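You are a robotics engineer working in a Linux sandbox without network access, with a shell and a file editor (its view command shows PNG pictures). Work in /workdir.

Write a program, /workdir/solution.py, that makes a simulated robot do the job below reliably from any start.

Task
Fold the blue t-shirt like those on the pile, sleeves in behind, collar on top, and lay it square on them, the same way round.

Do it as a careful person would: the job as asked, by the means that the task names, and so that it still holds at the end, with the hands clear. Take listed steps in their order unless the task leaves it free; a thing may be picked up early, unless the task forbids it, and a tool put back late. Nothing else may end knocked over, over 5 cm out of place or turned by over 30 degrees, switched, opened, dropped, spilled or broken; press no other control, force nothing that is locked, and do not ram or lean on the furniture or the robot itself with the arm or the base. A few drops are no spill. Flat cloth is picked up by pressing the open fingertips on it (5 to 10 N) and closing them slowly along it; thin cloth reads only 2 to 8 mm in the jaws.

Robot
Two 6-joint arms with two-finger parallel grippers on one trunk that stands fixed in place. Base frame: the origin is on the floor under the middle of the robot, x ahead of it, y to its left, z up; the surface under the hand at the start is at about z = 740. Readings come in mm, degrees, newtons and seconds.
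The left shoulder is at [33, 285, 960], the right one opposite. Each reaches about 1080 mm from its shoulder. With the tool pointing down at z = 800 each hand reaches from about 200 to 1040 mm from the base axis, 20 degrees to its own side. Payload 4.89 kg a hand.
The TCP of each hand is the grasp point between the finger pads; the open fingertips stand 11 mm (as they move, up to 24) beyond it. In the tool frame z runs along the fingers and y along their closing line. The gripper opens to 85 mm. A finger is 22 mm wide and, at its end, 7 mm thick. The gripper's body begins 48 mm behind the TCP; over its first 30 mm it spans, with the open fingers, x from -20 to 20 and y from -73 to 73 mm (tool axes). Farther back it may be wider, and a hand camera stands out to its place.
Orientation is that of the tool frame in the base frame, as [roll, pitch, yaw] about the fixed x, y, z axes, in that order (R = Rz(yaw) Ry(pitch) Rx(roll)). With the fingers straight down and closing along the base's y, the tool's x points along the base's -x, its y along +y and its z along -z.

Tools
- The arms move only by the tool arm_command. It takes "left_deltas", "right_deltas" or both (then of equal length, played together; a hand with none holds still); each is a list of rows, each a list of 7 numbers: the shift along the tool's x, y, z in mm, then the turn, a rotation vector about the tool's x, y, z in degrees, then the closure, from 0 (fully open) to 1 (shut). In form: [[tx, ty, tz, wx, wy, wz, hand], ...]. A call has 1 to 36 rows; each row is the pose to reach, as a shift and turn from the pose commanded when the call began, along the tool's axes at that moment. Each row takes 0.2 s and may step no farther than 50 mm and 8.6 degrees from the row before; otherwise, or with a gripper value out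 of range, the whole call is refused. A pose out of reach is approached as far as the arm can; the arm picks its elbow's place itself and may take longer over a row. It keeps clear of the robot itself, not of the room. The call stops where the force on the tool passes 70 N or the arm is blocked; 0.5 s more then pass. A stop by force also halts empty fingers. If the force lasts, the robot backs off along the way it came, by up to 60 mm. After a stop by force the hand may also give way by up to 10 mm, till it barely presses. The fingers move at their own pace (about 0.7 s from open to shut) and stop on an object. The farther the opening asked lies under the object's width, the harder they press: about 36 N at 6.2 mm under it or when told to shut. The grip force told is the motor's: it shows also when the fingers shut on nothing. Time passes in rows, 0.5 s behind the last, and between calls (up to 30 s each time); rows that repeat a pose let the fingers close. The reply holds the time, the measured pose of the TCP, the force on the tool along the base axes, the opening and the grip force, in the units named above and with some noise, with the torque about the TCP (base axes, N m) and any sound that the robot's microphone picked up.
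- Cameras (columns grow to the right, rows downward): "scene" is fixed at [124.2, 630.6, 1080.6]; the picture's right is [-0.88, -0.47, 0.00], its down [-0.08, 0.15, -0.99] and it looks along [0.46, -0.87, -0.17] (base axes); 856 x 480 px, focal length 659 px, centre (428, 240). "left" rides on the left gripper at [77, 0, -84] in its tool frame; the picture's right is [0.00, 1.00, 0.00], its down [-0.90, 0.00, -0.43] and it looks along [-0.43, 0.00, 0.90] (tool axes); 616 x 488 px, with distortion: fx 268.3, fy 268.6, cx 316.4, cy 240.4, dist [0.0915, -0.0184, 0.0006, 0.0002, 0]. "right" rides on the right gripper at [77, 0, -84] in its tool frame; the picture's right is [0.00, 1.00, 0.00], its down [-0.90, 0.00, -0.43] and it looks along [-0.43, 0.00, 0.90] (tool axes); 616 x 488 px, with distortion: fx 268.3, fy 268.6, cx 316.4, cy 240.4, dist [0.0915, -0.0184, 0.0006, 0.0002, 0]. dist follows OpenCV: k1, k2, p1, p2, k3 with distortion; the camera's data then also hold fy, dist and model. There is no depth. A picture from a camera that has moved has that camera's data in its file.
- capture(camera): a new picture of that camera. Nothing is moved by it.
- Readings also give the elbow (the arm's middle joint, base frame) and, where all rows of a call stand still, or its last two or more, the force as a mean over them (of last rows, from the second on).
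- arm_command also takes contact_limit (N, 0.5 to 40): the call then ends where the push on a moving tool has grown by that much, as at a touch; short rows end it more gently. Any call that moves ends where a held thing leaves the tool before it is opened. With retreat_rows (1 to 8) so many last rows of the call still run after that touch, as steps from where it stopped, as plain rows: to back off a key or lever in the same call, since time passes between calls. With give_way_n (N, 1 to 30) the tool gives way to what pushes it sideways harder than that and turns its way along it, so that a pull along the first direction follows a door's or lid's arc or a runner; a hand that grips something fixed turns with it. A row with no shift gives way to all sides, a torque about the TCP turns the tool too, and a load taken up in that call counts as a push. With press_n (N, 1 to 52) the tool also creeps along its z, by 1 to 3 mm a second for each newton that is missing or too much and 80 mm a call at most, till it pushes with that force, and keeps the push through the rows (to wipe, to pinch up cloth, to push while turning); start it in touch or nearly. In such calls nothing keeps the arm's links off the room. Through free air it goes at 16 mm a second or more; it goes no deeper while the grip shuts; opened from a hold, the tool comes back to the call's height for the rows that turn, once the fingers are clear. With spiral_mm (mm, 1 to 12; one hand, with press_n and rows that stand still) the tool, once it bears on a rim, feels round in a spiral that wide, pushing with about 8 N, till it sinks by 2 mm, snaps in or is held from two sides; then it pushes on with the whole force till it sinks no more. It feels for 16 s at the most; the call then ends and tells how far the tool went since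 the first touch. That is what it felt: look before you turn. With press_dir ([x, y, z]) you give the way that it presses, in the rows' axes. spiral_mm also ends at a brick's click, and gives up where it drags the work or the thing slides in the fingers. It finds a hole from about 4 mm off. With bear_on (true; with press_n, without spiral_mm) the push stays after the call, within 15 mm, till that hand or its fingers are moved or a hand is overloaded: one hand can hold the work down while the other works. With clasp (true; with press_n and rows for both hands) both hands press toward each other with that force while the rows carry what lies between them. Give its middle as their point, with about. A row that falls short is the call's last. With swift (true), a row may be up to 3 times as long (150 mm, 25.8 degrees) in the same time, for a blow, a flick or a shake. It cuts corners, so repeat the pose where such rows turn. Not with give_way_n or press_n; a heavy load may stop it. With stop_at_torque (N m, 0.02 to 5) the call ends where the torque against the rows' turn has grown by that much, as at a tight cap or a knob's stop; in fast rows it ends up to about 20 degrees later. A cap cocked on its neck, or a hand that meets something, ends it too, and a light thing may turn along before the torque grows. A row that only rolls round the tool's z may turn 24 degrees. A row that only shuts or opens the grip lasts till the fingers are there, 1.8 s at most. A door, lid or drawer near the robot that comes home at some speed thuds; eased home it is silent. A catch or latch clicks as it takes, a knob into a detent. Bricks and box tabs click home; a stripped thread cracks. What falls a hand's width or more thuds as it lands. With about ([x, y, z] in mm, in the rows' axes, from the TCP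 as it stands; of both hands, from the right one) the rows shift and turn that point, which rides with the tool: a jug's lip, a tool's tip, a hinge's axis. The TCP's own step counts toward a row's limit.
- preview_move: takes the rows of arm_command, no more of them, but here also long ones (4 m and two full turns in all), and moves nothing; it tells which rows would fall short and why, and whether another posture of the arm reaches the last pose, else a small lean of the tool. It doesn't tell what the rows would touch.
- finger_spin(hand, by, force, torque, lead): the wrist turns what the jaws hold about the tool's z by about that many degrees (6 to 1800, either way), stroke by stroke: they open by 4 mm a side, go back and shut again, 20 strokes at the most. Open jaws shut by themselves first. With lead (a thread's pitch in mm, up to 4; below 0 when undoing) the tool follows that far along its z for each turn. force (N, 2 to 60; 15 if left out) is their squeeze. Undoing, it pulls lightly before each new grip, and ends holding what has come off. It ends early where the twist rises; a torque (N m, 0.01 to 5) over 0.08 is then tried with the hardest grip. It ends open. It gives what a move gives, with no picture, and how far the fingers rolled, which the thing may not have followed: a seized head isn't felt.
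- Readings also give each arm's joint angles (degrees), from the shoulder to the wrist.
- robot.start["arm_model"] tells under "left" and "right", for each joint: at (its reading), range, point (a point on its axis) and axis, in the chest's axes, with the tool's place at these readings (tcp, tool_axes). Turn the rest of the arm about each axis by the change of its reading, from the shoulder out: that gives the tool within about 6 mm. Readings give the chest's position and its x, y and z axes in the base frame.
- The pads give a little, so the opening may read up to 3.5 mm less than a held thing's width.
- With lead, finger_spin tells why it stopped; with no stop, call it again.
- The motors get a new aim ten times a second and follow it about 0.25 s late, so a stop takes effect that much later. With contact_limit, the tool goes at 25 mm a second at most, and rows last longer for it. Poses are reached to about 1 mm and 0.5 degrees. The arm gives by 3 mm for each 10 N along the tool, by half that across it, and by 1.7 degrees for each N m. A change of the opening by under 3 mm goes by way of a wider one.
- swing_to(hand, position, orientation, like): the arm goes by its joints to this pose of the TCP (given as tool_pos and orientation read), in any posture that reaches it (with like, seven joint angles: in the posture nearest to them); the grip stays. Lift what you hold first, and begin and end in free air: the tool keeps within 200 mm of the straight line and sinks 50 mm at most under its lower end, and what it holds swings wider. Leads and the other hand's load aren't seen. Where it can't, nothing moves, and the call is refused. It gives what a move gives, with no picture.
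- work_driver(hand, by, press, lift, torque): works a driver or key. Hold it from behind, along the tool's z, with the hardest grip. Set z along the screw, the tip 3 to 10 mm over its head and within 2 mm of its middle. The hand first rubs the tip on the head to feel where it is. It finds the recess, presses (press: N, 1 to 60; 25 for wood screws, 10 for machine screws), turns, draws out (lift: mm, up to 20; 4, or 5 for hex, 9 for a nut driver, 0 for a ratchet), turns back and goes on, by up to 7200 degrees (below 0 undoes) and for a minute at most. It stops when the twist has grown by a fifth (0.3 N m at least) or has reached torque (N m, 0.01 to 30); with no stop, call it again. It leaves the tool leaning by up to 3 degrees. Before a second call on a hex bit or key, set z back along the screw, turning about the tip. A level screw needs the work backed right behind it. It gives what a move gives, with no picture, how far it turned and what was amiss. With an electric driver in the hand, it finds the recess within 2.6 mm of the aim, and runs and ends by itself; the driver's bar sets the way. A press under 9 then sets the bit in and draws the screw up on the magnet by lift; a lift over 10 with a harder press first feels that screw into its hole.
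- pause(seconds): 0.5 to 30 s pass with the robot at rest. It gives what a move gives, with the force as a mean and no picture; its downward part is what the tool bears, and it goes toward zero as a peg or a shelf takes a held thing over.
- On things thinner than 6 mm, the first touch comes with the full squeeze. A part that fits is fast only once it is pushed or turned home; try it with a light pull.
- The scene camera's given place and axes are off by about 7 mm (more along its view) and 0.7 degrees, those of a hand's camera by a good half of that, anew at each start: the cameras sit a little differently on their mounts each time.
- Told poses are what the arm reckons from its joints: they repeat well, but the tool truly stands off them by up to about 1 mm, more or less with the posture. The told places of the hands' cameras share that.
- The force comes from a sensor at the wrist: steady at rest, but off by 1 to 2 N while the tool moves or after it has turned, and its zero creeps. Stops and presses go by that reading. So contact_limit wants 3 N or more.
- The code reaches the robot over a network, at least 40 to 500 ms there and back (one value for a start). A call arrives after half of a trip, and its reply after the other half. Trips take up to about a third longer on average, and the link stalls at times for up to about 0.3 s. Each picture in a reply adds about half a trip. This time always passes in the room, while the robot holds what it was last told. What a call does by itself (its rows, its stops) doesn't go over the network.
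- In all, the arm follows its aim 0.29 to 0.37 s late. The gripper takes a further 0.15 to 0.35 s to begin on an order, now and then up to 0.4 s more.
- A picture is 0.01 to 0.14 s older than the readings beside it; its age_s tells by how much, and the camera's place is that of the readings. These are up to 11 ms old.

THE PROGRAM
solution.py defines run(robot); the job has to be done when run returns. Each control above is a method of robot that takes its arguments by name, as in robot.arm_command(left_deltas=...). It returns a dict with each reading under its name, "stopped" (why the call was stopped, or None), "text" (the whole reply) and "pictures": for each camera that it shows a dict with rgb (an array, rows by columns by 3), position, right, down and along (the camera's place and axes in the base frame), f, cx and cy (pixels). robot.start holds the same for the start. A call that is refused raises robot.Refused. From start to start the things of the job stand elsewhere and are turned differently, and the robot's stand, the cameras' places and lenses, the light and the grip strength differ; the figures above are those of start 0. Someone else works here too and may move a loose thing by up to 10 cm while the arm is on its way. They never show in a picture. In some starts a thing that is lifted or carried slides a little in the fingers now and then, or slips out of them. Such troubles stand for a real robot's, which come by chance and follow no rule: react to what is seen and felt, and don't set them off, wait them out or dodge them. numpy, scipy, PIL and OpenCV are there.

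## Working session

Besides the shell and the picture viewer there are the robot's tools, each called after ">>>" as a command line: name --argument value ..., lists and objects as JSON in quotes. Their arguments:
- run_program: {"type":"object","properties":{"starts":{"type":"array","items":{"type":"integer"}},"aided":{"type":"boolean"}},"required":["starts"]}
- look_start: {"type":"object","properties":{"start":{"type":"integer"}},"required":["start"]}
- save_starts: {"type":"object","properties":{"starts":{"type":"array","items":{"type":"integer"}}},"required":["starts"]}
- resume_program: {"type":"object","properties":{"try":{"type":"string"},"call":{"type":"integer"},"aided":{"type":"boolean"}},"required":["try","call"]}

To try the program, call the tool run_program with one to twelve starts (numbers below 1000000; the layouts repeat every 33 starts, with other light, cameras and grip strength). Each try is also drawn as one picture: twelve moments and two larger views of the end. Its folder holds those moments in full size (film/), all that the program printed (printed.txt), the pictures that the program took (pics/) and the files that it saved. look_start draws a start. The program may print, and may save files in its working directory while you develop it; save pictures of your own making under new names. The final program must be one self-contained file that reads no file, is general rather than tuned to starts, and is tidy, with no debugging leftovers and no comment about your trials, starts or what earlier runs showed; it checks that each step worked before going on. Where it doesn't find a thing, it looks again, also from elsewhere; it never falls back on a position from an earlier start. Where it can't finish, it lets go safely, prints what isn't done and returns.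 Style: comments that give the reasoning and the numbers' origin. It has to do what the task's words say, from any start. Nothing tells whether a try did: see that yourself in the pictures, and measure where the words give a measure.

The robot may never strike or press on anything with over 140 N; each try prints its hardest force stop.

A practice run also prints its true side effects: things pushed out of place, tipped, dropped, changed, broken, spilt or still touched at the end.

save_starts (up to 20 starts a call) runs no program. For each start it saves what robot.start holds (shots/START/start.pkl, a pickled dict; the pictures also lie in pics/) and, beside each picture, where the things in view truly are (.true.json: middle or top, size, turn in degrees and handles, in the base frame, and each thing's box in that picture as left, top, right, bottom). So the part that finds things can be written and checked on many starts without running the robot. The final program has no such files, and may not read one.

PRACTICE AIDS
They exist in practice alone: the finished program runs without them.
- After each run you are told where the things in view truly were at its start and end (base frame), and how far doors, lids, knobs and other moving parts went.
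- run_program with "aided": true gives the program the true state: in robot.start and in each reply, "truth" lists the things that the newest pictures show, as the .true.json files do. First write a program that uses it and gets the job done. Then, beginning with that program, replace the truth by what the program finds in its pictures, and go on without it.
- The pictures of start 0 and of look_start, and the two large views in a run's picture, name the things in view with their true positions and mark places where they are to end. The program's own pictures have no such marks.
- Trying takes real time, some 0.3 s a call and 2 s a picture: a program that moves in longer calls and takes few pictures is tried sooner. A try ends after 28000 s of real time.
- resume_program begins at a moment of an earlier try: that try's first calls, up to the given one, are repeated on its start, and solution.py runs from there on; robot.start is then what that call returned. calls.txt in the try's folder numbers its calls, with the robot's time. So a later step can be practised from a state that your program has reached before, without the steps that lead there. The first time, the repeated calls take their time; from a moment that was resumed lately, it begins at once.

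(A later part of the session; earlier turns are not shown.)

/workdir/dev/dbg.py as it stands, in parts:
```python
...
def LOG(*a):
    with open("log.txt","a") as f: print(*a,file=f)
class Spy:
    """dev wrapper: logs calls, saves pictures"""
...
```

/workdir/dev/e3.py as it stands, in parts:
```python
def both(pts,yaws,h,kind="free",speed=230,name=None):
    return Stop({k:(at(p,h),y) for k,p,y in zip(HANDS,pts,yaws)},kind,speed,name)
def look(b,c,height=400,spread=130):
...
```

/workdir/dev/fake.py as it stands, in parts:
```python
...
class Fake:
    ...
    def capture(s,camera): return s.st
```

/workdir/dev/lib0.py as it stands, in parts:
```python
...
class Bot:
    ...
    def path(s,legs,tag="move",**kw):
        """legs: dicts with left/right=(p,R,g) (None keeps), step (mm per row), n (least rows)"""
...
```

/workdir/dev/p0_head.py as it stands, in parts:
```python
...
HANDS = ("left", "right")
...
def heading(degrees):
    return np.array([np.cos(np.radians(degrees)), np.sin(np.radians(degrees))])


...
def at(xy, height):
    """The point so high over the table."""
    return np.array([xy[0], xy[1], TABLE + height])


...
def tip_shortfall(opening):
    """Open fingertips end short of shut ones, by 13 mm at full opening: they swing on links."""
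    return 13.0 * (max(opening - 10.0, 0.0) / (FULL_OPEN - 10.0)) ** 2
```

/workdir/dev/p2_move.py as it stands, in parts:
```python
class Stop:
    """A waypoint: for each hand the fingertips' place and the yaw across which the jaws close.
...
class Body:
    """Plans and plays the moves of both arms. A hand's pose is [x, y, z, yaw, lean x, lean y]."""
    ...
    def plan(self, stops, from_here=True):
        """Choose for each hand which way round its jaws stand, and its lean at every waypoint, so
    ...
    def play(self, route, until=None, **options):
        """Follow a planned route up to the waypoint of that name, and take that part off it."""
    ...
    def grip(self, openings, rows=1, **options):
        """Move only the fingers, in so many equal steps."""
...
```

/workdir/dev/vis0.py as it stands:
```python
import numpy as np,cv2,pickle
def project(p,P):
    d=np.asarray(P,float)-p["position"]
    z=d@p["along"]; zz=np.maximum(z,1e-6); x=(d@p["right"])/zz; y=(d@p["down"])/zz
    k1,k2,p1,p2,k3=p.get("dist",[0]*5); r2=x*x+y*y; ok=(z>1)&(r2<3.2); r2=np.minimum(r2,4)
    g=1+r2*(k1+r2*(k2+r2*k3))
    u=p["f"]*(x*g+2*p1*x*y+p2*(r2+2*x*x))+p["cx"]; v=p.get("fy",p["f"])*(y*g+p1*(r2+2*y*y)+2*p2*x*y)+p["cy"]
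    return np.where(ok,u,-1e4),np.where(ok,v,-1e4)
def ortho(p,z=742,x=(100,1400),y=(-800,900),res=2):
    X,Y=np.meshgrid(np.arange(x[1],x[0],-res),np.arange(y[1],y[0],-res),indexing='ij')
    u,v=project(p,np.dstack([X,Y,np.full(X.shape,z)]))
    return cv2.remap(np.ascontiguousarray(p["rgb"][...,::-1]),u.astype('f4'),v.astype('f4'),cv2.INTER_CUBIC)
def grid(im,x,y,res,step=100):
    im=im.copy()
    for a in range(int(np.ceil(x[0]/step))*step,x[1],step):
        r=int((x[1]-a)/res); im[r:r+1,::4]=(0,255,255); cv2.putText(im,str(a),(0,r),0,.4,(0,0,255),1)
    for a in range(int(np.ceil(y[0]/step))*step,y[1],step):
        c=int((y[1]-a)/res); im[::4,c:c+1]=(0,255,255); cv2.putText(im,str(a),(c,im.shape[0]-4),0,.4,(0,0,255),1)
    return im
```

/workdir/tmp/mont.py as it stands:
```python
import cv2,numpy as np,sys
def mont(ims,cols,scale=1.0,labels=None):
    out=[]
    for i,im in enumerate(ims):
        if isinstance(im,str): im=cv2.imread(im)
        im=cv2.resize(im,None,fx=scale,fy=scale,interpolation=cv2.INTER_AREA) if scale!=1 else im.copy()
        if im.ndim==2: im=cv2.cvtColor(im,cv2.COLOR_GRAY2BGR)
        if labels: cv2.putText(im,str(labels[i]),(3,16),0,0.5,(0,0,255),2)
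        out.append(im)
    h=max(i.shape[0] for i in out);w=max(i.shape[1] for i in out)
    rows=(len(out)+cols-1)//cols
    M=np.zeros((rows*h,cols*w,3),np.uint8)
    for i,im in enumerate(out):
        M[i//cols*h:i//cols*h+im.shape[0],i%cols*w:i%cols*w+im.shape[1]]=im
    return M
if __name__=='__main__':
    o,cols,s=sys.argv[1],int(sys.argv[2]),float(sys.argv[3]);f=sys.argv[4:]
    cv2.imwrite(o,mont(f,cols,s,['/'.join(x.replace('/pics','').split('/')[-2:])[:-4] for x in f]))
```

```bash
cd /workdir/runs; cut -c1-330 006_start0/log.txt; for s in 3 4 6 8 19 1 12; do echo $s; grep -E "press_n|^[a-z]" 006_start$s/log.txt | cut -c1-150;grep arm_c 006_start$s/log.txt | tail -1 | cut -c1-30; done
```

```text
1 arm_c 5  t=1.8 w=2 |L p 598 171 1214 f -0.4 -0.1 -0.5 g 85.3 |R p 598 -229 1213 f -0.3 -0.3 0.6 g 85.3
2 capture left {'own_corners': [[538.0, -41.0, 741.0], [527.0, 25.0, 741.0], [520.0, 66.0, 745.0], [559.0, -121.0, 741.0]], 'neck': [565.0, 79.0, 741.0], 'lies_open': 0.24, 'top_z': 813.0}
3 capture right {'own_corners': [[538.0, -41.0, 741.0], [527.0, 25.0, 741.0], [520.0, 66.0, 745.0], [559.0, -121.0, 741.0]], 'neck': [565.0, 79.0, 741.0], 'lies_open': 0.24, 'top_z': 813.0}
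plan 0.927079189152123 0.14972351299999997 [('over', [[-90.0, 0.0, 0.0], [-70.0, 0.0, 0.0]]), ('down', [[-90.0, 0.0, 0.0], [-70.0, 0.0, 0.0]]), ('lift', [[-90.0, 0.0, 0.0], [-70.0, 0.0, 0.0]]), ('hang', [[-55.0, 0.0, 0.0], [-35.0, 0.0, 0.0]]), ('laid', [[-55.0, 0.0, 0.0], [-35.0, 0.0, 0.0]]), ('up', [[-55.0, 0.0, 0.0], [-35.0, 0
4 arm_c 14  t=5.8 w=7 |L p 536 103 854 f -1.3 -2.1 -2.1 g 50.4 |R p 579 -136 854 f 1.4 -4.2 4.1 g 50.4
5 arm_c 5  t=7.5 w=11 |L p 537 103 763 f -1.3 -2.3 -1.8 g 50.4 |R p 581 -135 764 f 1.2 -3.7 7.5 g 50.4
6 arm_c 2 {'press_n': 6} t=14.3 w=59 |L p 536 103 764 f -3.3 -1.1 7.9 g 3.2 |R p 580 -135 768 f 1.6 -4.6 5.9 g 4.0
7 arm_c 14  t=17.8 w=84 |L p 300 -149 1176 f -1.1 -1.8 -2.5 g 3.2 |R p 499 -350 1178 f 0.3 -2.2 1.7 g 4.0
8 capture scene {'own_corners': [[485.0, -389.0, 881.0], [338.0, -167.0, 806.0], [287.0, -165.0, 987.0], [501.0, -331.0, 1156.0]], 'neck': [323.0, -172.0, 1149.0], 'lies_open': 0.15, 'top_z': 1188.0}
9 arm_c 16  t=22.0 w=123 |L p 579 132 773 f -0.6 -1.6 -1.6 g 3.2 |R p 780 -73 771 f 0.2 -1.8 2.4 g 4.0
10 arm_c 1  t=23.5 w=138 |L p 579 131 773 f -0.8 -1.3 -1.6 g 35.3 |R p 780 -73 771 f 0.5 -2.3 2.0 g 35.3
11 arm_c 3  t=24.8 w=147 |L p 579 129 834 f -0.7 -1.2 -2.4 g 35.3 |R p 781 -72 834 f 0.7 -1.9 1.6 g 35.3
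12 arm_c 10  t=27.6 w=149 |L p 673 60 1164 f 0.5 -0.2 -0.6 g 85.3 |R p 675 -202 1164 f -0.5 -0.5 0.3 g 85.3
13 capture left {'own_corners': [[608.0, -305.0, 742.0], [357.0, -159.0, 742.0], [459.0, -17.0, 741.0], [775.0, -61.0, 741.0]], 'neck': [599.0, 105.0, 742.0], 'lies_open': 0.74, 'top_z': 781.0}
14 capture right {'own_corners': [[608.0, -305.0, 742.0], [357.0, -159.0, 742.0], [459.0, -17.0, 741.0], [775.0, -61.0, 741.0]], 'neck': [599.0, 105.0, 742.0], 'lies_open': 0.74, 'top_z': 781.0}
15 capture scene {'own_corners': [[608.0, -305.0, 742.0], [357.0, -159.0, 742.0], [459.0, -17.0, 741.0], [775.0, -61.0, 741.0]], 'neck': [599.0, 105.0, 742.0], 'lies_open': 0.74, 'top_z': 781.0}
hemdiag
plan 1.6381835156693105 0.17019282999999996 [('over', [[15.0, 0.0, 0.0], [-75.0, 0.0, 0.0]]), ('down', [[15.0, 0.0, 0.0], [-75.0, 0.0, 0.0]]), ('lift', [[15.0, 0.0, 0.0], [-75.0, 0.0, 0.0]]), ('hang', [[49.0, 0.0, 0.0], [-41.0, 15.0, 15.0]]), ('laid', [[49.0, 0.0, 0.0], [-41.0, 0.0, 0.0]]), ('up', [[49.0, 0.0, 0.0], [-41.0, 0.0,
16 arm_c 13  t=31.6 w=156 |L p 377 -157 854 f 0.5 0.4 0.0 g 45.4 |R p 593 -304 855 f 1.4 -4.2 3.9 g 45.4
17 arm_c 5  t=33.3 w=161 |L p 377 -156 764 f 0.4 0.4 2.1 g 45.7 |R p 593 -302 764 f 1.6 -4.5 4.6 g 45.4
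18 arm_c 3 {'press_n': 6} t=41.1 w=248 |L p 377 -156 767 f 0.6 -0.8 4.7 g 4.7 |R p 593 -302 766 f 1.8 -5.1 6.7 g 2.9
19 arm_c 17  t=45.2 w=284 |L p 486 135 1176 f 0.7 1.3 -0.1 g 4.7 |R p 729 127 1177 f 0.2 -2.7 2.2 g 2.9
20 capture scene {'own_corners': [[740.0, 126.0, 1160.0], [472.0, 120.0, 1153.0], [424.0, 174.0, 834.0], [798.0, 193.0, 830.0]], 'neck': [574.0, 182.0, 756.0], 'lies_open': 0.18, 'top_z': 1169.0}
21 arm_c 16  t=49.3 w=320 |L p 486 -262 773 f 1.1 1.5 1.0 g 4.7 |R p 736 -259 770 f 1.1 -2.4 2.5 g 2.9
22 arm_c 1  t=50.7 w=329 |L p 486 -262 773 f 1.0 1.6 1.2 g 34.9 |R p 736 -259 770 f 0.6 -2.1 2.4 g 34.9
23 arm_c 3  t=52.0 w=337 |L p 486 -261 834 f 0.7 1.4 0.9 g 34.9 |R p 735 -261 834 f 1.0 -2.3 2.2 g 34.9
24 arm_c 12  t=55.4 w=340 |L p 686 59 1164 f 0.3 0.2 -0.8 g 85.0 |R p 684 -200 1164 f 0.4 -0.4 0.6 g 85.3
25 capture left {'own_corners': [[745.0, -268.0, 742.0], [471.0, -286.0, 744.0], [432.0, 48.0, 767.0], [811.0, 78.0, 749.0]], 'neck': [569.0, 144.0, 742.0], 'lies_open': 0.87, 'top_z': 773.0}
26 capture right {'own_corners': [[745.0, -268.0, 742.0], [471.0, -286.0, 744.0], [432.0, 48.0, 767.0], [811.0, 78.0, 749.0]], 'neck': [569.0, 144.0, 742.0], 'lies_open': 0.87, 'top_z': 773.0}
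27 capture scene {'own_corners': [[745.0, -268.0, 742.0], [471.0, -286.0, 744.0], [432.0, 48.0, 767.0], [811.0, 78.0, 749.0]], 'neck': [569.0, 144.0, 742.0], 'lies_open': 0.87, 'top_z': 773.0}
28 arm_c 4  t=57.4 w=344 |L p 684 39 1063 f 0.5 -0.3 0.0 g 85.0 |R p 685 -181 1064 f -0.4 -0.2 0.4 g 85.3
29 capture left {'own_corners': [[745.0, -268.0, 742.0], [471.0, -286.0, 744.0], [432.0, 48.0, 767.0], [811.0, 78.0, 749.0]], 'neck': [569.0, 144.0, 742.0], 'lies_open': 0.87, 'top_z': 773.0}
30 capture right {'own_corners': [[745.0, -268.0, 742.0], [471.0, -286.0, 744.0], [432.0, 48.0, 767.0], [811.0, 78.0, 749.0]], 'neck': [569.0, 144.0, 742.0], 'lies_open': 0.87, 'top_z': 773.0}
3
1 arm_c 6  t=2.0 w=2 |L p 590 
4
plan 0.5583566727911182 0.09548201400000006 [('over', [[-62.0, 0.0, 0.0], [-42.0, 0.0, 0.0]]), ('down', [[-62.0, 0.0, 0.0], [-42.0, 0.0, 0.0]]), ('lif
6 arm_c 2 {'press_n': 6} t=15.3 w=58 |L p 429 -4 764 f 0.0 -1.7 5.9 g 3.2 |R p 577 -195 767 f 0.4 -1.8 6.0 g 4.8
cuff
plan 2.3437630295706127 0.19809640799999995 [('over', [[45.0, 0.0, 0.0], [-45.0, 0.0, 0.0]]), ('down', [[45.0, 0.0, 0.0], [-45.0, 0.0, 0.0]]), ('lift'
18 arm_c 2 {'press_n': 6} t=40.4 w=208 |L p 407 -120 768 f -0.9 1.9 6.7 g 7.6 |R p 728 -174 766 f -1.9 -0.8 5.4 g 4.8
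28 arm_c 4  t=59.1 w=349 |L p 
6
plan 1.018504058438724 0.10952411599999995 [('over', [[-68.0, 0.0, 0.0], [-48.0, 0.0, 0.0]]), ('down', [[-68.0, 0.0, 0.0], [-48.0, 0.0, 0.0]]), ('lift
6 arm_c 2 {'press_n': 6} t=14.7 w=61 |L p 520 -104 764 f -1.9 1.5 6.0 g 3.2 |R p 650 -308 767 f 1.0 -0.7 6.2 g 4.3
shoulder
plan 4.851181992433532 0.108226551 [('over', [[-80.0, 8.0, 0.0], [45.0, 0.0, 0.0]]), ('down', [[-80.0, 8.0, 0.0], [45.0, 0.0, 0.0]]), ('lift', [[-80.0
18 arm_c 2 {'press_n': 6} t=38.7 w=213 |L p 541 -125 767 f -0.6 1.1 6.3 g 4.3 |R p 715 -216 768 f -2.0 0.8 5.6 g 3.6
28 arm_c 4  t=56.1 w=335 |L p 
8
plan 0.7690499466669939 0.15229936499999996 [('over', [[-78.0, 0.0, 0.0], [-58.0, 0.0, 0.0]]), ('down', [[-78.0, 0.0, 0.0], [-58.0, 0.0, 0.0]]), ('lif
6 arm_c 2 {'press_n': 6} t=14.7 w=61 |L p 486 68 764 f -3.1 0.9 4.9 g 3.6 |R p 579 -156 767 f -2.6 -0.4 6.4 g 3.6
shoulderperp
plan 1.9905358351985452 0.20621727499999998 [('over', [[10.0, 0.0, 0.0], [-45.0, 0.0, 0.0]]), ('down', [[10.0, 0.0, 0.0], [-45.0, 0.0, 0.0]]), ('lift'
18 arm_c 2 {'press_n': 6} t=39.8 w=240 |L p 493 30 768 f 0.8 -2.0 6.6 g 4.0 |R p 670 -62 768 f -2.7 -0.4 6.0 g 4.8
28 arm_c 4  t=55.6 w=341 |L p 
19
1 arm_c 4  t=1.7 w=2 |L p 560 
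1
plan 0.8265237967898715 0.10804745300000002 [('over', [[-82.0, 0.0, 0.0], [-62.0, 0.0, 0.0]]), ('down', [[-82.0, 0.0, 0.0], [-62.0, 0.0, 0.0]]), ('lif
6 arm_c 2 {'press_n': 6} t=16.9 w=64 |L p 459 48 764 f -1.9 -0.8 8.0 g 4.1 |R p 534 -182 767 f -1.4 -0.6 4.9 g 5.1
cuff
plan 1.7394961814364913 0.15861333200000005 [('over', [[45.0, 0.0, 0.0], [-45.0, 0.0, 0.0]]), ('down', [[45.0, 0.0, 0.0], [-45.0, 0.0, 0.0]]), ('lift'
18 arm_c 2 {'press_n': 6} t=42.1 w=238 |L p 356 -49 768 f 0.5 0.3 5.9 g 7.1 |R p 682 -124 765 f -1.2 -0.5 6.1 g 5.1
28 arm_c 4  t=61.0 w=359 |L p 
12
plan 0.46360512772921325 0.12006499699999995 [('over', [[-45.0, 0.0, 0.0], [-25.0, 0.0, 0.0]]), ('down', [[-45.0, 0.0, 0.0], [-25.0, 0.0, 0.0]]), ('li
6 arm_c 2 {'press_n': 6} t=15.1 w=58 |L p 400 37 764 f -0.7 2.2 6.5 g 3.8 |R p 600 -101 768 f -0.4 -2.2 5.9 g 5.1
hemdiag
plan 1.7636326000911202 0.17346341099999996 [('over', [[16.0, 0.0, 0.0], [-74.0, 0.0, 0.0]]), ('down', [[16.0, 0.0, 0.0], [-74.0, 0.0, 0.0]]), ('lift'
18 arm_c 1 {'press_n': 6} t=40.1 w=213 |L p 273 -209 766 f 2.0 -0.7 4.8 g 3.5 |R p 489 -347 766 f -9.2 -1.3 26.8 g 2.6
28 arm_c 4  t=58.4 w=316 |L p 
```

```bash
cat > /workdir/tmp/show.py <<'E'
"""show.py out cols res size run:call ... : ortho of captures centred on the shirt"""
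import sys,glob; sys.path[:0]=['/workdir/dev','/workdir/tmp']
from vis0 import *; from mont import mont
out,cols,res,size=sys.argv[1],int(sys.argv[2]),float(sys.argv[3]),int(sys.argv[4])
ims=[]
for a in sys.argv[5:]:
    r,c=a.split(':'); p=pickle.load(open(glob.glob(f'/workdir/runs/{r}/c{int(c):03d}_*.pkl')[0],'rb'))
    t=[t for t in p['truth'] or [] if t['name']=='blue t-shirt']
    if t: c=t[0]['centre']; z=745 if c[2]<790 else 815
    else: c=p['position']+p['along']*(745-p['position'][2])/p['along'][2]; z=745
    x=(int(c[0]-size/2),int(c[0]+size/2)); y=(int(c[1]-size/2),int(c[1]+size/2))
    ims.append(grid(ortho(p,z,x,y,res),x,y,res))
cv2.imwrite(out,mont(ims,cols,1,sys.argv[5:]))
E
cd /workdir; python3 tmp/show.py tmp/a.png 4 1.2 560 006_start{0,12,6,8}:13 006_start{0,12,6,8}:25 006_start{0,12}:30 006_start{4,1}:25
```

```text
(no output)
```

View /workdir/tmp/a.png

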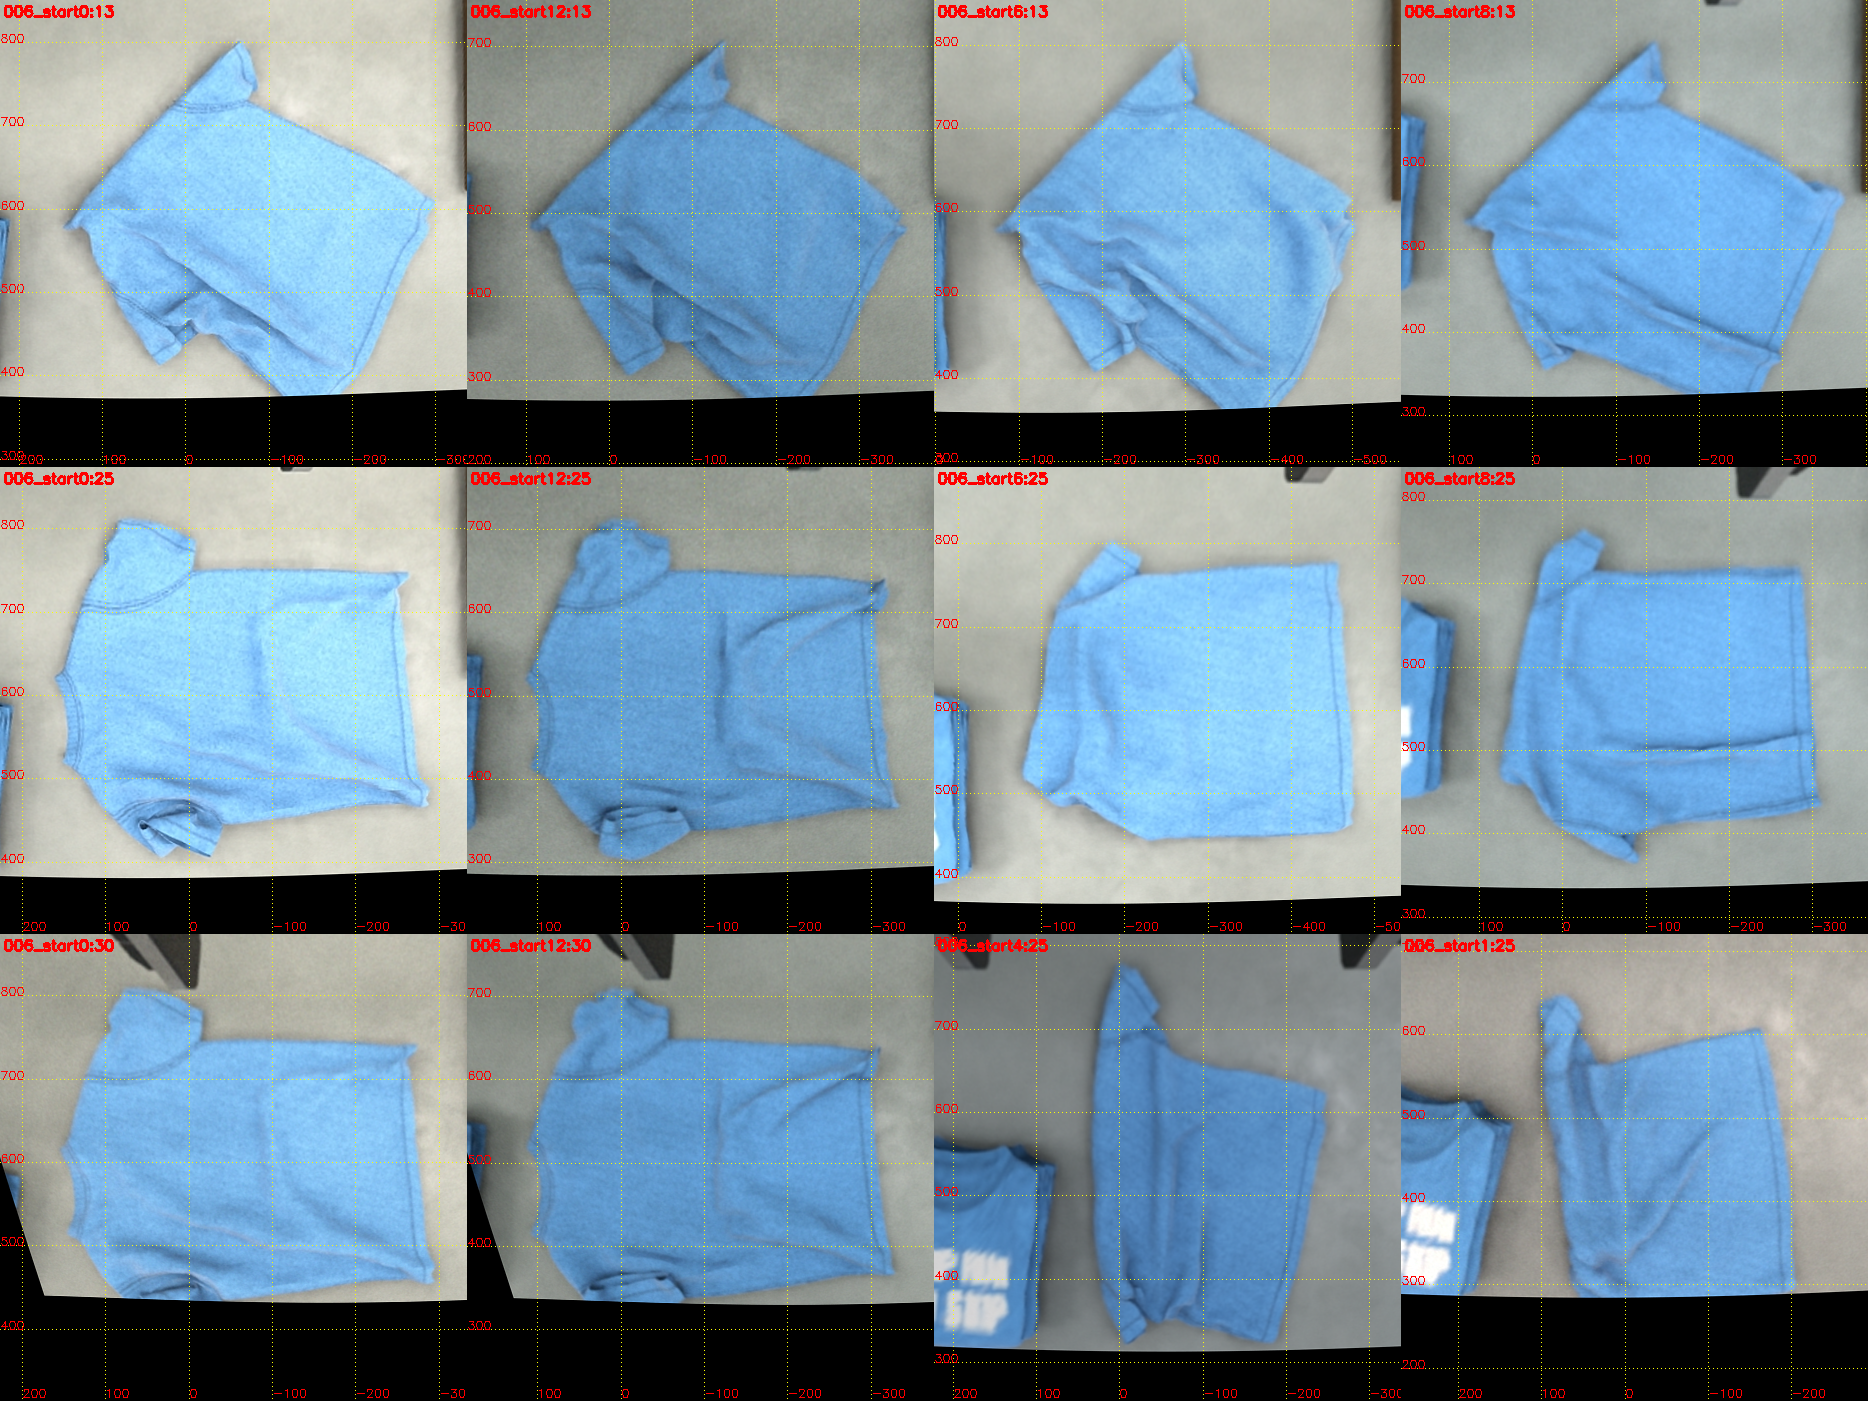

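```bash
cd /workdir/dev
sed -n '1,/^def hang_lay/p' e3.py | head -n -1 > ecommon.py; cat > e4.py <<'E'
def fold(b,pts,ends,yaws,opening=42,lift=0.42,drop=10,rows=2):
    s=tip_shortfall(opening)
    stops=[both(pts,yaws,70,"pinch",name="over"),both(pts,yaws,3-s,"pinch",120,"down")]
    for a in (45,90,135,180):
        k=(1-np.cos(np.radians(a)))/2
        stops.append(Stop({h:(at(p+(e-p)*k,drop*k+np.linalg.norm(e-p)*lift*np.sin(np.radians(a))),y) for h,p,e,y in zip(HANDS,pts,ends,yaws)},"low",150,"a%d"%a))
    stops.append(both(ends,yaws,80,"low",name="up"))
    cost,route=b.plan(stops); LOG("plan",round(cost,1),[(s.name,[np.round(p[h][3:]).tolist() for h in p]) for s,p in route if s.name in("down","a180")])
    b.opening={h:opening for h in HANDS}
    b.play(route,"over"); b.play(route,"down")
    b.grip({h:0 for h in HANDS},rows,press_n=6)
    b.play(route,"a180"); b.robot.capture(camera="scene"); b.grip({h:30 for h in HANDS}); b.play(route)
def run(robot):
    r=Spy(robot); b=Body(r)
    t=r.truth["blue t-shirt"]; key=int(t["centre"][0])
    O,phi,A,B={594:((569,149),95,[(795,68),(735,-248)],[(425,10),(478,-268)]),495:((467,108),93,[(693,15),(625,-298)],[(316,0),(378,-312)])}[key]
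    O=np.array(O,float); v=heading(phi); u=heading(phi-90)
    for P,s in((A,1),(B,-1)):
        P=[np.array(p,float) for p in P]
        E=[p-2*((p-O)@u-s*88)*u for p in P]
        fold(b,P,E,[phi,phi])
        look(b,O-205*v-[30,0],330,110); r.capture(camera="scene")
E
cat p0_head.py p1_arm.py p2_move.py dbg.py ecommon.py e4.py > ../solution.py
```

```text
(no output)
```

>>> resume_program --try "006_start0" --call 30 --aided true

```text
start 0: the program ran to its end; ended at 101 s after 22 calls; force stops 0; side effects: none; picture: runs/007_start0/film.png
truly, at the start (base frame, mm): blue t-shirt middle [524.0, -29.0, 766.0], its own corners (two of the hem, then the upper outer ends) [[538.0, -41.0, 741.0], [527.0, 25.0, 741.0], [520.0, 66.0, 745.0], [559.0, -121.0, 741.0]], the middle of its top edge [565.0, 79.0, 741.0], 24% lying open; folded blue t-shirt middle [499.0, 308.0, 792.0], turned -93.0 degrees; folded blue t-shirt middle [503.0, 299.0, 771.0], turned -92.0 degrees; touch-up case middle [785.0, -445.0, 755.0], turned -90.0 degrees
truly, at the end (base frame, mm): blue t-shirt middle [578.0, -58.0, 748.0], its own corners (two of the hem, then the upper outer ends) [[619.0, -282.0, 760.0], [571.0, -274.0, 758.0], [561.0, 62.0, 774.0], [534.0, 45.0, 753.0]], the middle of its top edge [576.0, 141.0, 742.0], 49% lying open; folded blue t-shirt middle [499.0, 308.0, 792.0], turned -93.0 degrees; folded blue t-shirt middle [503.0, 299.0, 771.0], turned -92.0 degrees; folded blue t-shirt middle [508.0, 303.0, 750.0], turned -95.0 degrees
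```

```bash
cd /workdir/runs; ls; cut -c1-200 007*/log.txt | grep -v capture
```

```text
002_start2
004_start0
005_start0
005_start18
005_start3
005_start4
005_start6
005_start8
006_start0
006_start1
006_start12
006_start19
006_start3
006_start4
006_start6
006_start8
007_start0
plan 0.7 [('down', [[-85.0, 0.0, 0.0], [-85.0, 0.0, 0.0]]), ('a180', [[-85.0, 0.0, 0.0], [-85.0, 0.0, 0.0]])]
1 arm_c 13  t=61.3 w=224 |L p 796 68 834 f -1.3 -2.1 -2.5 g 42.5 |R p 734 -248 834 f 2.0 -5.1 4.5 g 42.5
2 arm_c 4  t=62.8 w=227 |L p 795 68 765 f -1.8 -2.5 -2.0 g 42.5 |R p 735 -248 765 f 1.3 -4.8 4.7 g 42.5
3 arm_c 2 {'press_n': 6} t=69.5 w=260 |L p 795 67 766 f -3.2 -1.7 6.9 g 4.3 |R p 734 -248 767 f 2.4 -4.6 6.0 g 4.0
4 arm_c 14  t=73.0 w=279 |L p 536 47 770 f -1.2 -2.7 -1.1 g 4.3 |R p 650 -255 774 f 1.9 -4.5 6.2 g 4.0
6 arm_c 1  t=74.6 w=289 |L p 536 47 769 f -1.7 -2.0 -1.9 g 30.2 |R p 650 -255 773 f 1.9 -5.0 4.3 g 29.9
7 arm_c 3  t=75.9 w=294 |L p 535 45 844 f -1.9 -1.8 -2.4 g 30.2 |R p 649 -255 844 f 1.7 -4.9 3.9 g 29.9
8 arm_c 13  t=79.3 w=298 |L p 632 55 1093 f 0.0 0.1 -1.2 g 85.0 |R p 631 -166 1093 f 0.0 -0.8 0.0 g 85.3
plan 0.7 [('down', [[-85.0, 0.0, 0.0], [-85.0, 0.0, 0.0]]), ('a180', [[-85.0, 0.0, 0.0], [-85.0, 0.0, 0.0]])]
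12 arm_c 13  t=83.1 w=304 |L p 425 10 834 f -0.7 -1.9 -2.1 g 41.8 |R p 479 -268 834 f 1.5 -5.0 4.0 g 42.5
13 arm_c 4  t=84.6 w=308 |L p 425 10 766 f -1.6 -0.5 3.4 g 42.1 |R p 478 -269 764 f 0.9 -5.2 6.5 g 42.5
14 arm_c 2 {'press_n': 6} t=91.0 w=371 |L p 426 9 768 f 0.4 -2.0 5.4 g 4.0 |R p 478 -269 767 f 2.4 -5.1 6.1 g 3.6
15 arm_c 8  t=93.3 w=392 |L p 559 22 772 f -3.5 -1.7 3.0 g 4.0 |R p 556 -261 774 f 1.5 -4.9 5.3 g 3.6
17 arm_c 1  t=95.9 w=412 |L p 560 22 774 f -1.0 -2.2 -1.5 g 29.5 |R p 555 -261 774 f 1.9 -4.9 4.4 g 29.5
18 arm_c 3  t=97.2 w=419 |L p 558 22 840 f -1.7 -1.9 -2.2 g 29.9 |R p 557 -262 844 f 1.4 -5.7 3.7 g 29.5
19 arm_c 13  t=100.6 w=423 |L p 631 55 1094 f 0.4 -0.3 -0.7 g 85.3 |R p 631 -164 1094 f -0.2 -0.5 -0.1 g 85.3
```

```bash
cd /workdir; python3 tmp/show.py tmp/a.png 2 0.7 500 007_start0:{9,20}; python3 tmp/mont.py tmp/b.png 2 0.85 $(ls runs/007_start0/pics/*scene.png | tail -3) tmp/a.png;  python3 -c "
import cv2,glob,numpy as np
a=cv2.imread('tmp/a.png'); s=[cv2.imread(f)[240:,:714] for f in sorted(glob.glob('runs/007_start0/pics/*scene.png'))[-4:]]
cv2.imwrite('tmp/a.png',np.vstack([a[:,:1428],np.hstack(s[:2]),np.hstack(s[2:])]))"
```

```text
(no output)
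```

View /workdir/tmp/a.png

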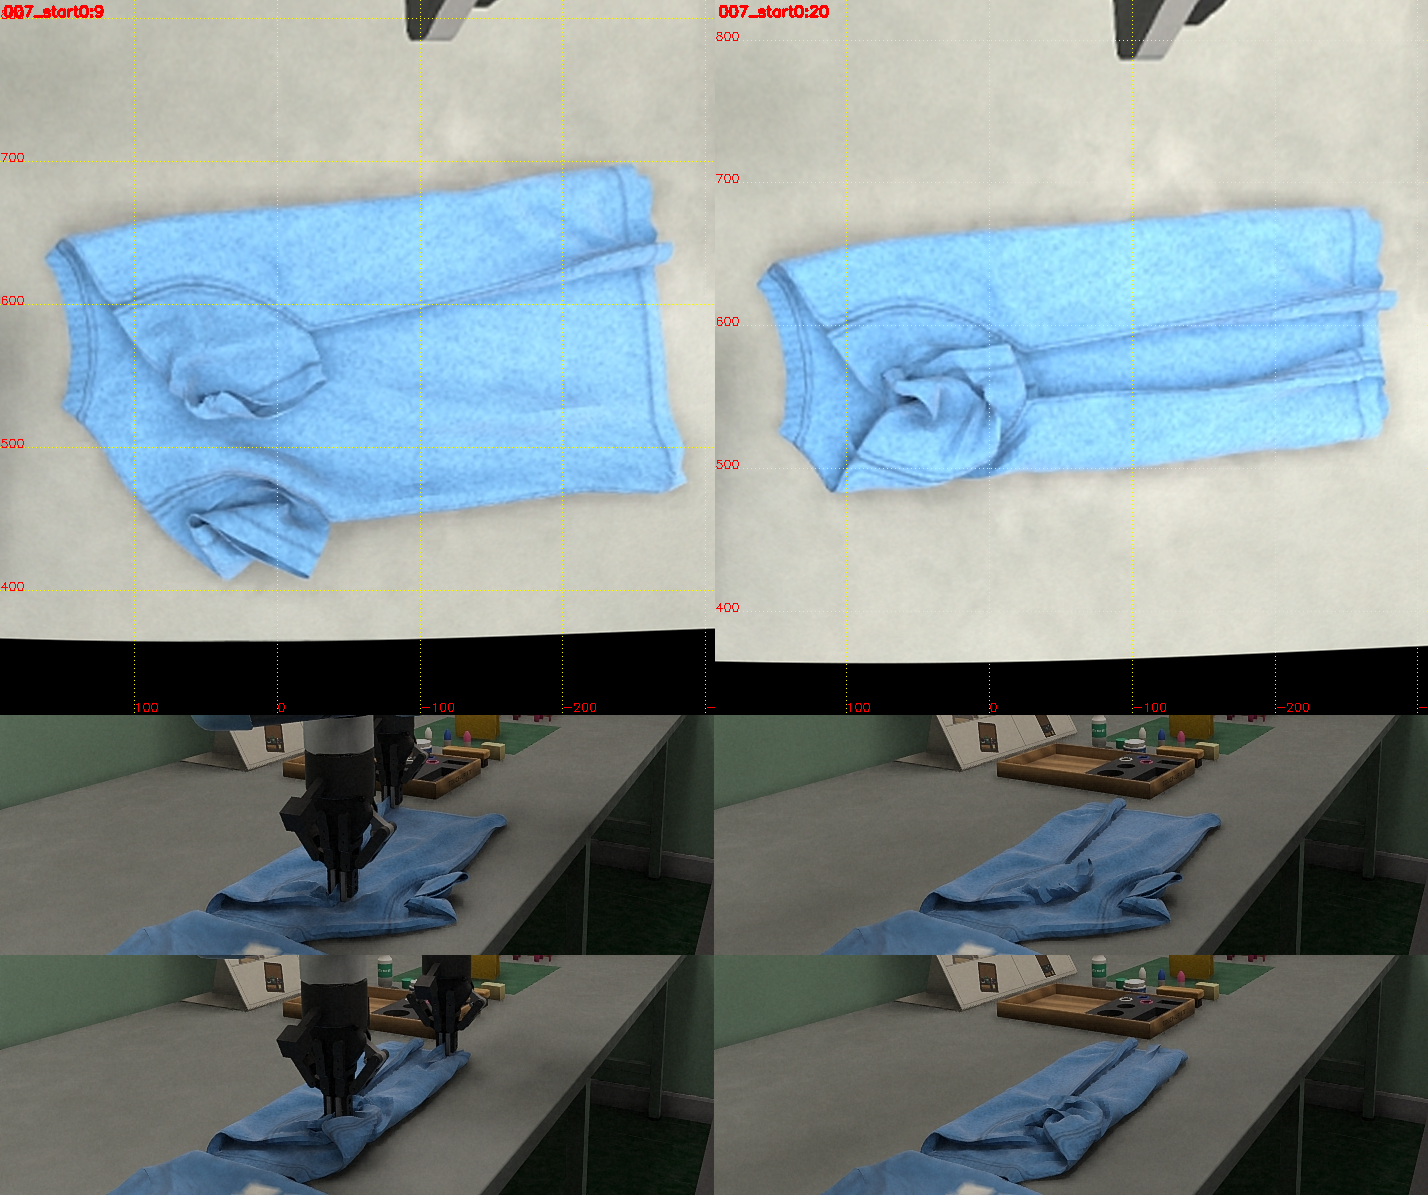

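```bash
cd /workdir/dev; tail -2 ../runs/007_start0/calls.txt; cat >> ecommon.py <<'E'
def inspect(b,pile):
    r=b.robot
    b.opening={h:85 for h in HANDS}
    b.play([(Stop(None),{"left":np.r_[at(pile+[60,0],260),0,-10,0],"right":np.r_[at(pile+[0,-330],130),90,0,25]})])
    r.capture(camera="left"); r.capture(camera="right")
    b.play([(Stop(None),{"left":np.r_[at(pile+[-210,0],120),0,25,0],"right":np.r_[at(pile+[0,-230],70),90,0,25]})])
    r.capture(camera="left"); r.capture(camera="right")
E
cat > e5.py <<'E'
def run(robot):
    r=Spy(robot); b=Body(r)
    pile=np.array([499.,308]); d=heading(-3); n=heading(87)
    b.ground=lambda xy:np.where((np.abs(xy-pile)<[125,105]).all(-1),805.,740.)
    pts=[np.array([640.,111]),np.array([499.,92])]; yaws=[97,97]; y2=[177,177]; w=150; op=45
    line=lambda s:[pile+s*d+n*w/2,pile+s*d-n*w/2]
    v=heading(97)
    stops=[both(pts,yaws,90,"pinch",name="over"),both(pts,yaws,3-tip_shortfall(op),"pinch",120,"down"),
      both([p-30*v for p in pts],yaws,120,"low",150),both([p-200*v for p in pts],yaws,330,speed=180),both([p-230*v for p in pts],yaws,450,speed=180,name="hang"),
      both([(p-230*v+q)/2 for p,q in zip(pts,line(110))],[137,137],455,speed=180),both(line(110),y2,450,speed=180,name="above"),
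      both(line(75),y2,422,speed=120),both(line(-20),y2,340,speed=150),both(line(-110),y2,250,speed=150,name="turn"),both(line(-20),y2,180,"low",120),both(line(63),y2,82,"low",120,"laid"),both(line(63),y2,160,"low",name="up")]
    cost,route=b.plan(stops); LOG("plan",round(cost,1),[(s.name,[np.round(p[h][3:]).tolist() for h in p]) for s,p in route if s.name])
    b.opening={h:op for h in HANDS}
    b.play(route,"over"); b.play(route,"down"); b.grip({h:0 for h in HANDS},2,press_n=6)
    for k in("hang","above","turn","laid"):
        b.play(route,k); r.capture(camera="scene"); r.capture(camera="right")
    b.grip({h:30 for h in HANDS}); b.play(route)
    inspect(b,pile)
E
cat p0_head.py p1_arm.py p2_move.py dbg.py ecommon.py e5.py > ../solution.py;cd ../tmp; rm -f log.txt; python3 -c "
import sys; sys.path[:0]=['/workdir','/workdir/dev']
import solution,fake
solution.run(fake.Fake(0,vars(solution)))" 2>&1 | tail -5; grep plan log.txt
```

```text
51 100.8 s capture
52 100.9 s capture
  !! left spare [-27.] spin [-9.] [299. 308. 892.]
  !! left spare [-50.] spin [-11.] [279. 308. 882.]
plan 5.0 [('over', [[-83.0, -8.0, 0.0], [-83.0, 8.0, 0.0]]), ('down', [[-83.0, -8.0, 0.0], [-83.0, 16.0, 0.0]]), ('hang', [[-83.0, 15.0, -15.0], [-83.0, 15.0, 0.0]]), ('above', [[-3.0, 0.0, 0.0], [-3.0, 15.0, 15.0]]), ('turn', [[-3.0, 0.0, 0.0], [-3.0, 0.0, 0.0]]), ('laid', [[-3.0, 0.0, 0.0], [-3.0, 0.0, 0.0]]), ('up', [[-3.0, 0.0, 0.0], [-3.0, 0.0, 0.0]])]
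```

```bash
cd /workdir/dev; sed -i 's/at(pile+\[-210,0\],120),0,25,0/at(pile+[190,-40],100),160,-25,8/; s/at(pile+\[0,-230\],70),90,0,25/at(pile+[-40,-230],70),90,0,25/' ecommon.py; cat p0_head.py p1_arm.py p2_move.py dbg.py ecommon.py e5.py > ../solution.py
```

```text
(no output)
```

>>> resume_program --try "007_start0" --call 52 --aided true

```text
start 0: the program ran to its end; ended at 144 s after 24 calls; force stops 0; side effects: none; picture: runs/008_start0/film.png
truly, at the start (base frame, mm): blue t-shirt middle [524.0, -29.0, 766.0], its own corners (two of the hem, then the upper outer ends) [[538.0, -41.0, 741.0], [527.0, 25.0, 741.0], [520.0, 66.0, 745.0], [559.0, -121.0, 741.0]], the middle of its top edge [565.0, 79.0, 741.0], 24% lying open; folded blue t-shirt middle [499.0, 308.0, 792.0], turned -93.0 degrees; folded blue t-shirt middle [503.0, 299.0, 771.0], turned -92.0 degrees; touch-up case middle [785.0, -445.0, 755.0], turned -90.0 degrees
truly, at the end (base frame, mm): blue t-shirt middle [533.0, 313.0, 813.0], its own corners (two of the hem, then the upper outer ends) [[639.0, 366.0, 791.0], [607.0, 208.0, 772.0], [539.0, 276.0, 806.0], [552.0, 263.0, 815.0]], the middle of its top edge [528.0, 324.0, 829.0], 28% lying open; folded blue t-shirt middle [499.0, 308.0, 792.0], turned -93.0 degrees; folded blue t-shirt middle [503.0, 299.0, 771.0], turned -92.0 degrees; folded blue t-shirt middle [508.0, 303.0, 750.0], turned -95.0 degrees
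```

```bash
cd /workdir/runs/008*; cut -c1-150 log.txt | grep -v capture; cat > /workdir/tmp/caps.py <<'E'
"""caps.py out cols scale run [calls...] raw captures"""
import sys,glob,pickle; sys.path[:0]=['/workdir/tmp']
from mont import *
fs=sorted(glob.glob(f'/workdir/runs/{sys.argv[4]}/c[0-9]*.pkl'))
if sys.argv[5:]: fs=[f for f in fs if int(f.split('/')[-1][1:4]) in map(int,sys.argv[5:])]
ims=[pickle.load(open(f,'rb'))['rgb'][...,::-1].copy() for f in fs]
ims=[cv2.resize(i,(616,345),interpolation=cv2.INTER_AREA) if i.shape[1]>700 else i for i in ims]
cv2.imwrite(sys.argv[1],mont(ims,int(sys.argv[2]),float(sys.argv[3]),[f.split('/')[-1][:-4] for f in fs]))
E
python3 /workdir/tmp/caps.py /workdir/tmp/a.png 3 1 008_start0 5 8 11 14 19 20 22 23 9
```

```text
plan 5.1 [('over', [[-83.0, -16.0, 0.0], [97.0, 8.0, 0.0]]), ('down', [[-83.0, -8.0, 0.0], [97.0, 16.0, 0.0]]), ('hang', [[-83.0, 15.0, -15.0], [97.0,
1 arm_c 15  t=104.9 w=225 |L p 647 111 853 f -0.9 -2.3 -3.3 g 45.4 |R p 496 92 853 f -1.9 5.6 -4.6 g 45.4
2 arm_c 5  t=106.6 w=230 |L p 644 110 765 f -2.1 -1.4 1.9 g 45.7 |R p 491 91 767 f -5.2 3.3 4.5 g 46.4
3 arm_c 2 {'press_n': 6} t=113.5 w=282 |L p 643 110 767 f -2.5 -3.3 7.2 g 4.7 |R p 492 92 765 f -5.6 2.4 5.3 g 3.6
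4 arm_c 17  t=117.5 w=311 |L p 662 -114 1207 f -1.7 -1.6 -2.8 g 4.3 |R p 522 -135 1210 f -1.7 6.6 -5.7 g 3.6
7 arm_c 17  t=122.8 w=339 |L p 612 377 1214 f 0.1 -1.2 -0.8 g 4.3 |R p 600 221 1211 f -2.2 9.6 -7.4 g 3.6
10 arm_c 12  t=127.0 w=365 |L p 393 388 1016 f 0.0 -0.7 -1.0 g 4.3 |R p 387 238 1013 f -2.9 8.3 -6.2 g 3.6
13 arm_c 12  t=130.3 w=392 |L p 566 380 847 f -1.4 -1.0 0.7 g 4.3 |R p 557 230 846 f -2.5 8.4 -6.2 g 3.6
16 arm_c 1  t=132.1 w=408 |L p 566 380 846 f -0.3 -0.1 0.0 g 30.2 |R p 556 230 846 f -2.6 6.9 -6.7 g 29.5
17 arm_c 3  t=133.4 w=416 |L p 566 380 924 f 0.1 0.2 -0.4 g 30.2 |R p 558 229 924 f -2.9 7.4 -6.7 g 29.5
18 arm_c 15  t=137.1 w=419 |L p 564 308 1024 f -0.1 0.2 -0.6 g 85.3 |R p 499 -32 892 f -2.4 5.2 -5.2 g 85.3
21 arm_c 20  t=142.1 w=425 |L p 683 269 880 f 1.6 2.8 3.2 g 85.3 |R p 464 56 838 f -2.6 4.5 -4.5 g 85.3
22 arm_c 3  t=143.4 w=426 |L p 700 266 861 f 1.4 3.2 3.3 g 85.3 |R p 459 68 832 f -2.7 5.4 -4.4 g 85.3
```

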